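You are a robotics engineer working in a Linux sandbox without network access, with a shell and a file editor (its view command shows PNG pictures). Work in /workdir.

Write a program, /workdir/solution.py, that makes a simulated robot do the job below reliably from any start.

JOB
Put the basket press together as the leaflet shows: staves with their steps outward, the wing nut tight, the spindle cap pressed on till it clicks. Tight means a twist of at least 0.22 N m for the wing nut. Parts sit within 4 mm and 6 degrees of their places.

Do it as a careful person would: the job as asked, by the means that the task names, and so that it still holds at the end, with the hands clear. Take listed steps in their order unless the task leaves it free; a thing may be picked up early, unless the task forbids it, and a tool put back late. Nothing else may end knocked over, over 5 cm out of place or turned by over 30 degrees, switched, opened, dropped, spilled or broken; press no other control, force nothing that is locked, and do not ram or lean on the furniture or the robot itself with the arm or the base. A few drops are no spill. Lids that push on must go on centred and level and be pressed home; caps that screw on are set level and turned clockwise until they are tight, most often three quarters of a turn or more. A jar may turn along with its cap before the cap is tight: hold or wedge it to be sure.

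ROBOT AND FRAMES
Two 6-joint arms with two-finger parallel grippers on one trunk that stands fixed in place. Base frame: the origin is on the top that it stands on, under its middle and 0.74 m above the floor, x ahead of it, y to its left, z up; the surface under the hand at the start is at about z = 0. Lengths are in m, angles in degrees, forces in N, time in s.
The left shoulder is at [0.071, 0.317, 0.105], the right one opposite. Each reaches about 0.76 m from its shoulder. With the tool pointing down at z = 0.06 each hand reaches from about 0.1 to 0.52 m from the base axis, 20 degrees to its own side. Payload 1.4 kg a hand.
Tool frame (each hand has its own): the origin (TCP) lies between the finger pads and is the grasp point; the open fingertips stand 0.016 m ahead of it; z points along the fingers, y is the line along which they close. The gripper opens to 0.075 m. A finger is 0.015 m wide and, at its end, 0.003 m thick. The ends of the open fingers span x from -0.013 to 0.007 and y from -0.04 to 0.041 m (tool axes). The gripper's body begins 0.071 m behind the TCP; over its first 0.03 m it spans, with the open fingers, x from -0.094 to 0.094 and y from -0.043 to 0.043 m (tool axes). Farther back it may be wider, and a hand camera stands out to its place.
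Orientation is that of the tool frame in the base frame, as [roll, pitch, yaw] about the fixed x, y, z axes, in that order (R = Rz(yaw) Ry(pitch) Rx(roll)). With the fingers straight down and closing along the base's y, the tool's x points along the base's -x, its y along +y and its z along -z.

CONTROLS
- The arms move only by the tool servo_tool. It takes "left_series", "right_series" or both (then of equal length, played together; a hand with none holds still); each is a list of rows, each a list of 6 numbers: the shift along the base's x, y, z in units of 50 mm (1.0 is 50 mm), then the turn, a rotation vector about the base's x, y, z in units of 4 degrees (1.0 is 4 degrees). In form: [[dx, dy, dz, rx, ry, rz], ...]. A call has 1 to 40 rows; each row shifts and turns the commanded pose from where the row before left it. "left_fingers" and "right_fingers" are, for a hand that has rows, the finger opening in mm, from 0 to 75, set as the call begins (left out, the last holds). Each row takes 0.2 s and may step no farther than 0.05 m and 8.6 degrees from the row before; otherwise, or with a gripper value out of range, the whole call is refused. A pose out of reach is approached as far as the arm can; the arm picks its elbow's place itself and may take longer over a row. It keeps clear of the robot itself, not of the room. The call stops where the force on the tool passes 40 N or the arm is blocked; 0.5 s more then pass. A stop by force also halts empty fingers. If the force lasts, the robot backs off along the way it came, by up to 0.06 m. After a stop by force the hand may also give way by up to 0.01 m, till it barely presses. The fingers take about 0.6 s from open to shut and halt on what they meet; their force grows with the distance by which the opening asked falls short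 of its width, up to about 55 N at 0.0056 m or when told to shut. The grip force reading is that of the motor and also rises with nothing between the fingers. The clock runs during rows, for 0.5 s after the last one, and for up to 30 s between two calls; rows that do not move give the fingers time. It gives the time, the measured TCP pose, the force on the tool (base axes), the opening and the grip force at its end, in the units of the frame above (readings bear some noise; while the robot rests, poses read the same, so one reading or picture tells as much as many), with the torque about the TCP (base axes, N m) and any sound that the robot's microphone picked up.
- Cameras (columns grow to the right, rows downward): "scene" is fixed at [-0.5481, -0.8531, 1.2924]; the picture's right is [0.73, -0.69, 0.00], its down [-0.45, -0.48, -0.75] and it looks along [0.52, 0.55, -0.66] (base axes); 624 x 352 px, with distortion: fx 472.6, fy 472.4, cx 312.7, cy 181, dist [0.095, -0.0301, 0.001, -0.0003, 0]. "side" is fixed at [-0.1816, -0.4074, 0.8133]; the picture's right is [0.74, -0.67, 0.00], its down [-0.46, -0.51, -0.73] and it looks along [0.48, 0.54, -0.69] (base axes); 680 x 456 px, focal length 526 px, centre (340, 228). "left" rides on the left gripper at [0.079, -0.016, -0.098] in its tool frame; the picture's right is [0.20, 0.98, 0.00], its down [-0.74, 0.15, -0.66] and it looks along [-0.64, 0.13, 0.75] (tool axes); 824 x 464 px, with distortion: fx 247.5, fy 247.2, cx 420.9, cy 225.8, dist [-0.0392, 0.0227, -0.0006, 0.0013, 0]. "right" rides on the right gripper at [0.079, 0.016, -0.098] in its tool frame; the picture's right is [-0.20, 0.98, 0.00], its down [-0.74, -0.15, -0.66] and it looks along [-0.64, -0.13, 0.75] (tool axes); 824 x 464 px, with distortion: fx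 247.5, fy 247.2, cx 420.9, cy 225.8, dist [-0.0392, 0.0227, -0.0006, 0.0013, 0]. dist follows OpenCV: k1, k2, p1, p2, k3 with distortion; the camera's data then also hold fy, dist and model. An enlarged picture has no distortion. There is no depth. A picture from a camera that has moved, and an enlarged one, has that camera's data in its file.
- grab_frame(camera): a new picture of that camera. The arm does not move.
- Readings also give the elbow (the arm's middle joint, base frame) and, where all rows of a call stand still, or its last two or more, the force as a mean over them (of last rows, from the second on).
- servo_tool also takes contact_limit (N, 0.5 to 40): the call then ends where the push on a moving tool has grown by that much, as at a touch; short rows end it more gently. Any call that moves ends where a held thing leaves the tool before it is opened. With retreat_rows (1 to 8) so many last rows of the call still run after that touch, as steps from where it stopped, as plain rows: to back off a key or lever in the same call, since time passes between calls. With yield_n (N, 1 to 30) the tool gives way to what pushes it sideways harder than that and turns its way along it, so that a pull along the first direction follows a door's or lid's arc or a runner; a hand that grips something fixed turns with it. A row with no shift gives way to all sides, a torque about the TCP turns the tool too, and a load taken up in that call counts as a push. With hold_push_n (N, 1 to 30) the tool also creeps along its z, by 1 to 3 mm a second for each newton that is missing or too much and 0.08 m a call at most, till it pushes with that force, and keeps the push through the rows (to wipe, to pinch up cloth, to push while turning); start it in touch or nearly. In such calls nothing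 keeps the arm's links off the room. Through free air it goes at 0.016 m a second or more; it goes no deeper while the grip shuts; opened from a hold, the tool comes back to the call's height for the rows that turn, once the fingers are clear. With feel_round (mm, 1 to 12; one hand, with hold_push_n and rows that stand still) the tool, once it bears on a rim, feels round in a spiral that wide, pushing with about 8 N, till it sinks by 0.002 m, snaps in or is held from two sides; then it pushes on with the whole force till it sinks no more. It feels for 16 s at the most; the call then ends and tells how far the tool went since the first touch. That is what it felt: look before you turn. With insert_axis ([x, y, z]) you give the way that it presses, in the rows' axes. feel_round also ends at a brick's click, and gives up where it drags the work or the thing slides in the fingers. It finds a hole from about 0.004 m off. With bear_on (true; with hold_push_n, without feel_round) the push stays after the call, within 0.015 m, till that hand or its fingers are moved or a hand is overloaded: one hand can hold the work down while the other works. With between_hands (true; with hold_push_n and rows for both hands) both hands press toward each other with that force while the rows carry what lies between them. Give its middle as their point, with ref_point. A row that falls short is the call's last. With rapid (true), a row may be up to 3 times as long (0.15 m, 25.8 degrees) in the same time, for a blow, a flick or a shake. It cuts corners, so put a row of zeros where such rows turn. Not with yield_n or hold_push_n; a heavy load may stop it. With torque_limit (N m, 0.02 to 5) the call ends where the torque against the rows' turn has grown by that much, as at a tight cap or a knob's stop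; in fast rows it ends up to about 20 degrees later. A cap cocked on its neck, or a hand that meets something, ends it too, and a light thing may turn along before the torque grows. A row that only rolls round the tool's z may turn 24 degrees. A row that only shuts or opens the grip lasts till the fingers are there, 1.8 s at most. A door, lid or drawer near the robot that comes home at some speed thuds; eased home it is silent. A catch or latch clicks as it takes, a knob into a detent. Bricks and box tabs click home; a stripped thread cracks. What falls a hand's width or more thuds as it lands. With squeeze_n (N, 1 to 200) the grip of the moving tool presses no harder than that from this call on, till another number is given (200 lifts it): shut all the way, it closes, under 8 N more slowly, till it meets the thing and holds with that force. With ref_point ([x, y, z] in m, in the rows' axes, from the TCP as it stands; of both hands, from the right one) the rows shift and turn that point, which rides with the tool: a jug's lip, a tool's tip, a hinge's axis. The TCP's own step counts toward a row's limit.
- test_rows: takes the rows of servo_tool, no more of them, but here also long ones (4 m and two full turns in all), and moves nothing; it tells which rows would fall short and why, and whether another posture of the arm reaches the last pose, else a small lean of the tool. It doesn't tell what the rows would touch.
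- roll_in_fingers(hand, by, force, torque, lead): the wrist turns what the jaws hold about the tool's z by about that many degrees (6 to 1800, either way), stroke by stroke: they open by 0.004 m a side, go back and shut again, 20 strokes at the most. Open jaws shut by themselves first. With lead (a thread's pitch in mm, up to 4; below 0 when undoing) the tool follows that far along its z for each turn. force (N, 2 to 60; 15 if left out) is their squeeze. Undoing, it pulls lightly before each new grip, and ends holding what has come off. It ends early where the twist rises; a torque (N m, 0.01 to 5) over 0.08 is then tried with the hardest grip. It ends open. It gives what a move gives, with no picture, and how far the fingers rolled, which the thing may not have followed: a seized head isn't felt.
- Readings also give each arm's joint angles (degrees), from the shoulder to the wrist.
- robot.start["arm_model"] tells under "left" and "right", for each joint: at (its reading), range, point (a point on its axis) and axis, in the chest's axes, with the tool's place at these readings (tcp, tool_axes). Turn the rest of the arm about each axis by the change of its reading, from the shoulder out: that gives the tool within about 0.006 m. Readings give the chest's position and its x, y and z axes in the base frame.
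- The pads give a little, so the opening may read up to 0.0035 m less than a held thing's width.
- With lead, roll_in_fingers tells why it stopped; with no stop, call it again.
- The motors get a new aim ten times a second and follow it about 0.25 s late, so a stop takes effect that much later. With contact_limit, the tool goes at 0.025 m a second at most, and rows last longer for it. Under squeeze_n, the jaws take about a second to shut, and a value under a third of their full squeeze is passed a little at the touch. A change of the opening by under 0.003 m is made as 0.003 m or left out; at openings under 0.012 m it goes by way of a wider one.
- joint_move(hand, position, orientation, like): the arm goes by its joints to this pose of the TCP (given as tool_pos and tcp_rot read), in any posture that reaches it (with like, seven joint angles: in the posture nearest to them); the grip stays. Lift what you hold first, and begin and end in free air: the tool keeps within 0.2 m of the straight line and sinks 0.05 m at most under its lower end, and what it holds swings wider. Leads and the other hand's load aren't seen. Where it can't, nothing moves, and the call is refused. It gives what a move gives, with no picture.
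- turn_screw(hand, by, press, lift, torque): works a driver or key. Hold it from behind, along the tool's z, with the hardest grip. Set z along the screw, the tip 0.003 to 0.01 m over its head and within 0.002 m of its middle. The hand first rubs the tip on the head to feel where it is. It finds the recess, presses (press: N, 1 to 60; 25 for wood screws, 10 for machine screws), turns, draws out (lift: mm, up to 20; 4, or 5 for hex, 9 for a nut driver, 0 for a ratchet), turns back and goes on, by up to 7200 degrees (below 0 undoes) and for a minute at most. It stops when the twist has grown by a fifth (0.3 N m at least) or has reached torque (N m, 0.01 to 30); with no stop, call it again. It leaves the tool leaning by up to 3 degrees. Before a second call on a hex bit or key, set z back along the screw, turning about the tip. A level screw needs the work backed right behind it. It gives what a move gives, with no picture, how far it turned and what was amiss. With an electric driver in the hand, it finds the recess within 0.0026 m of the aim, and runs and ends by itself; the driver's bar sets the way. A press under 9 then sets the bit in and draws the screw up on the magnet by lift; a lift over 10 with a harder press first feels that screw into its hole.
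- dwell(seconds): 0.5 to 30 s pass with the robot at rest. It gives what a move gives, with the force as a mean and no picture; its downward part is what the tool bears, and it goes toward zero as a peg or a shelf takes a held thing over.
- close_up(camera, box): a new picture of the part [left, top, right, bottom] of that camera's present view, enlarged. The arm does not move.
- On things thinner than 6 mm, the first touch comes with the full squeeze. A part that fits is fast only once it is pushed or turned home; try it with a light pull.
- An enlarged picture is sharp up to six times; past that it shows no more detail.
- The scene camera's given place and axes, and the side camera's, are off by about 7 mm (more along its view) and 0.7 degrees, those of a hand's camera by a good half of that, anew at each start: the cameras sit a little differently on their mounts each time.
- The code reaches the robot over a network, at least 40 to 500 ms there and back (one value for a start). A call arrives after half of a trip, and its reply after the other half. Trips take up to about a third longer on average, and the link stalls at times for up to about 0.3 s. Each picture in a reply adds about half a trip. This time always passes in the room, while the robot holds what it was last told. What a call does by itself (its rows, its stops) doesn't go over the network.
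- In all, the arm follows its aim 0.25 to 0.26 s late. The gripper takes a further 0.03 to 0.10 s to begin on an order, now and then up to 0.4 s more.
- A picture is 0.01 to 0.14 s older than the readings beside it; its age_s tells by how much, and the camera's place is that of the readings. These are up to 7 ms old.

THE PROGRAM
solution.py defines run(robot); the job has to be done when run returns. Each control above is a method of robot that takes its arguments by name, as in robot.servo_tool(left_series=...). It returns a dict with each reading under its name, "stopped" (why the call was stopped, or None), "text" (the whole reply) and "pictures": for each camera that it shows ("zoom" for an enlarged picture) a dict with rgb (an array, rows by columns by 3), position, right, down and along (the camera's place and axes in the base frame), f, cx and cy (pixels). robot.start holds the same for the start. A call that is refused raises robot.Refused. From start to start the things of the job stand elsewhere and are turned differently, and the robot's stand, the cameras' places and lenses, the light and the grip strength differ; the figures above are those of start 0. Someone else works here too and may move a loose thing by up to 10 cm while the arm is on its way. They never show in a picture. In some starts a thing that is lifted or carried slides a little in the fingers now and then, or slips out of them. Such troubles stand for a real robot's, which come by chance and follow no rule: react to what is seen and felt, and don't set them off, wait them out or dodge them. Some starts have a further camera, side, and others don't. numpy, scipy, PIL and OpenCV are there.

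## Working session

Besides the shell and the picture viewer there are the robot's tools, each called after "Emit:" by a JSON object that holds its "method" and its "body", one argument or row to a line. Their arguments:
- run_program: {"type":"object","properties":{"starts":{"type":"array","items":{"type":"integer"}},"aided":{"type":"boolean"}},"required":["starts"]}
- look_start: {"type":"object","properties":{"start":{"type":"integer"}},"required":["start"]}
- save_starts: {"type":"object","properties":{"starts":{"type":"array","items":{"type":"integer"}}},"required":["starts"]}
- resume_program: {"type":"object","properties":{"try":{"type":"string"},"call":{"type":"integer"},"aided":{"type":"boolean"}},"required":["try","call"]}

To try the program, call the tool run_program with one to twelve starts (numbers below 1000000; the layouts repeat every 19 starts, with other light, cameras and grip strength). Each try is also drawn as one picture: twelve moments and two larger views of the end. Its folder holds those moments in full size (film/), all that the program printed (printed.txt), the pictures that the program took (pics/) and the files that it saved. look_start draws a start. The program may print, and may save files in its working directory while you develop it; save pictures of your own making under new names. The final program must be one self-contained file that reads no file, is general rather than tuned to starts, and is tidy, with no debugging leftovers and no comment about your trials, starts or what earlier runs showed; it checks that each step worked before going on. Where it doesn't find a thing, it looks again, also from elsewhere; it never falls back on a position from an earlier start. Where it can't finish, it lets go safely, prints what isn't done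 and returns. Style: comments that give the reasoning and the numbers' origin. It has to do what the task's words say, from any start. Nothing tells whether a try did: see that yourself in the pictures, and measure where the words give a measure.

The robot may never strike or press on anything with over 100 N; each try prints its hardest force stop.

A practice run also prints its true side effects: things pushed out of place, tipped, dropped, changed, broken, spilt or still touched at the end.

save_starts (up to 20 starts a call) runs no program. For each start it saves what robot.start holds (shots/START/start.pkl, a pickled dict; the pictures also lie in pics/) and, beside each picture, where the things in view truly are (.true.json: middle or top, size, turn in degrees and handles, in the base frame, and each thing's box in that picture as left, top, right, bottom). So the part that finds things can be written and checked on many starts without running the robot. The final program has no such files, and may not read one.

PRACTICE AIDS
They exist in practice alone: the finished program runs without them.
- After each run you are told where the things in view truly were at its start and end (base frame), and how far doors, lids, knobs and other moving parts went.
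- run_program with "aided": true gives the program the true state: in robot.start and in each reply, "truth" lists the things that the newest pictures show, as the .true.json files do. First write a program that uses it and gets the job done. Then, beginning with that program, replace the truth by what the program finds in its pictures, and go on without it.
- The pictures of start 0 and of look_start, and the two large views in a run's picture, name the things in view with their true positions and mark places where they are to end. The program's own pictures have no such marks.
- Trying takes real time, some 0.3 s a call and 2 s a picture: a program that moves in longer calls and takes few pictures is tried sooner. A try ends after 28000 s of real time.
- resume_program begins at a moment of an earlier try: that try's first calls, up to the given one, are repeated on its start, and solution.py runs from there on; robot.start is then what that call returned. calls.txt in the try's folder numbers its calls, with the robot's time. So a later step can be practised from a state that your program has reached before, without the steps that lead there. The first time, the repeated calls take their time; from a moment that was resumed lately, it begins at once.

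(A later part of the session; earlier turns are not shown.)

View /workdir/dev/f047_ends.png

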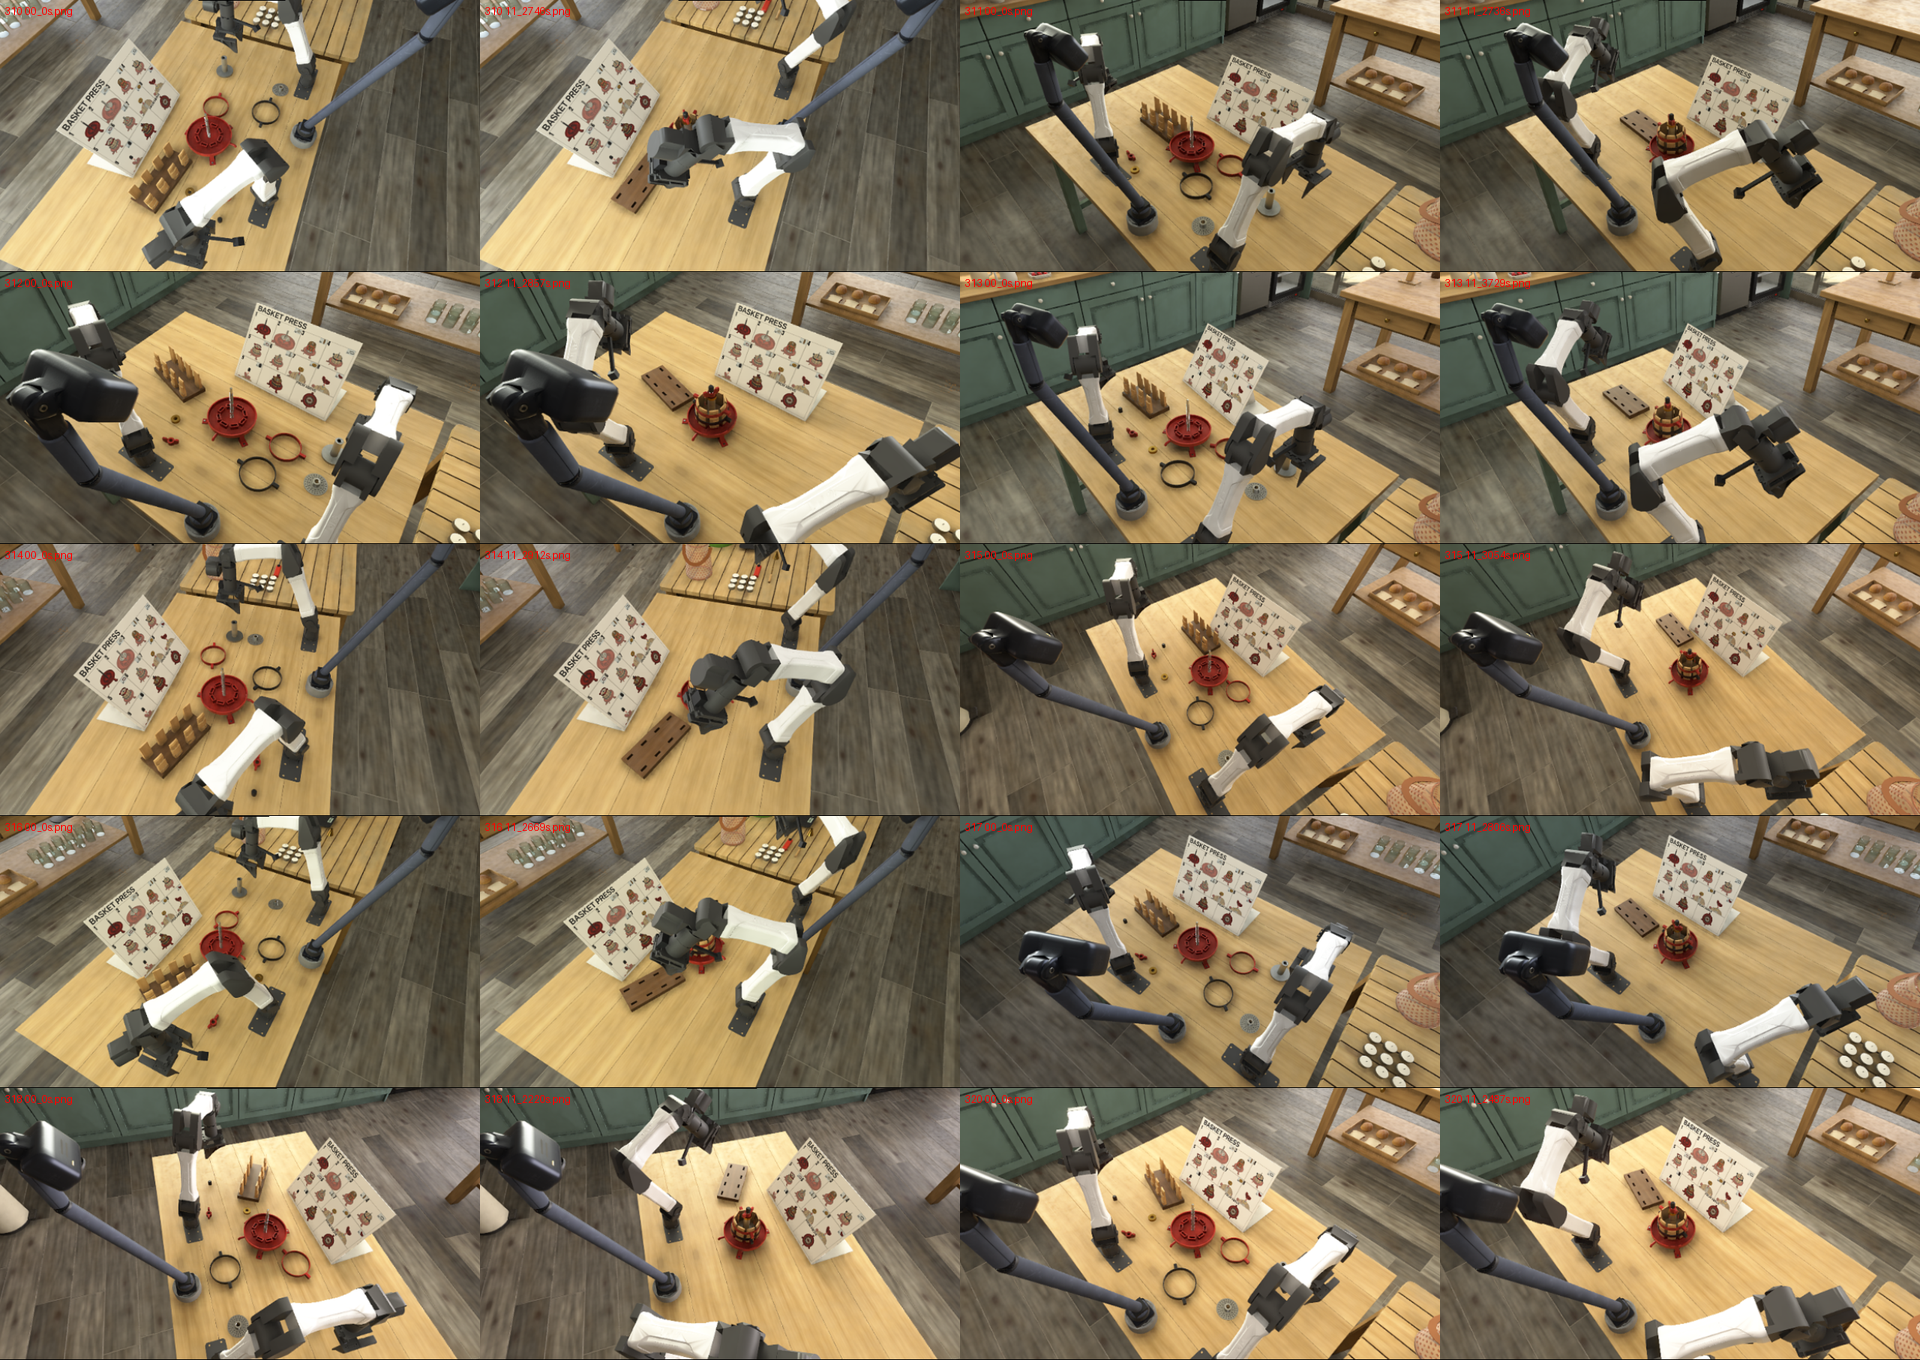

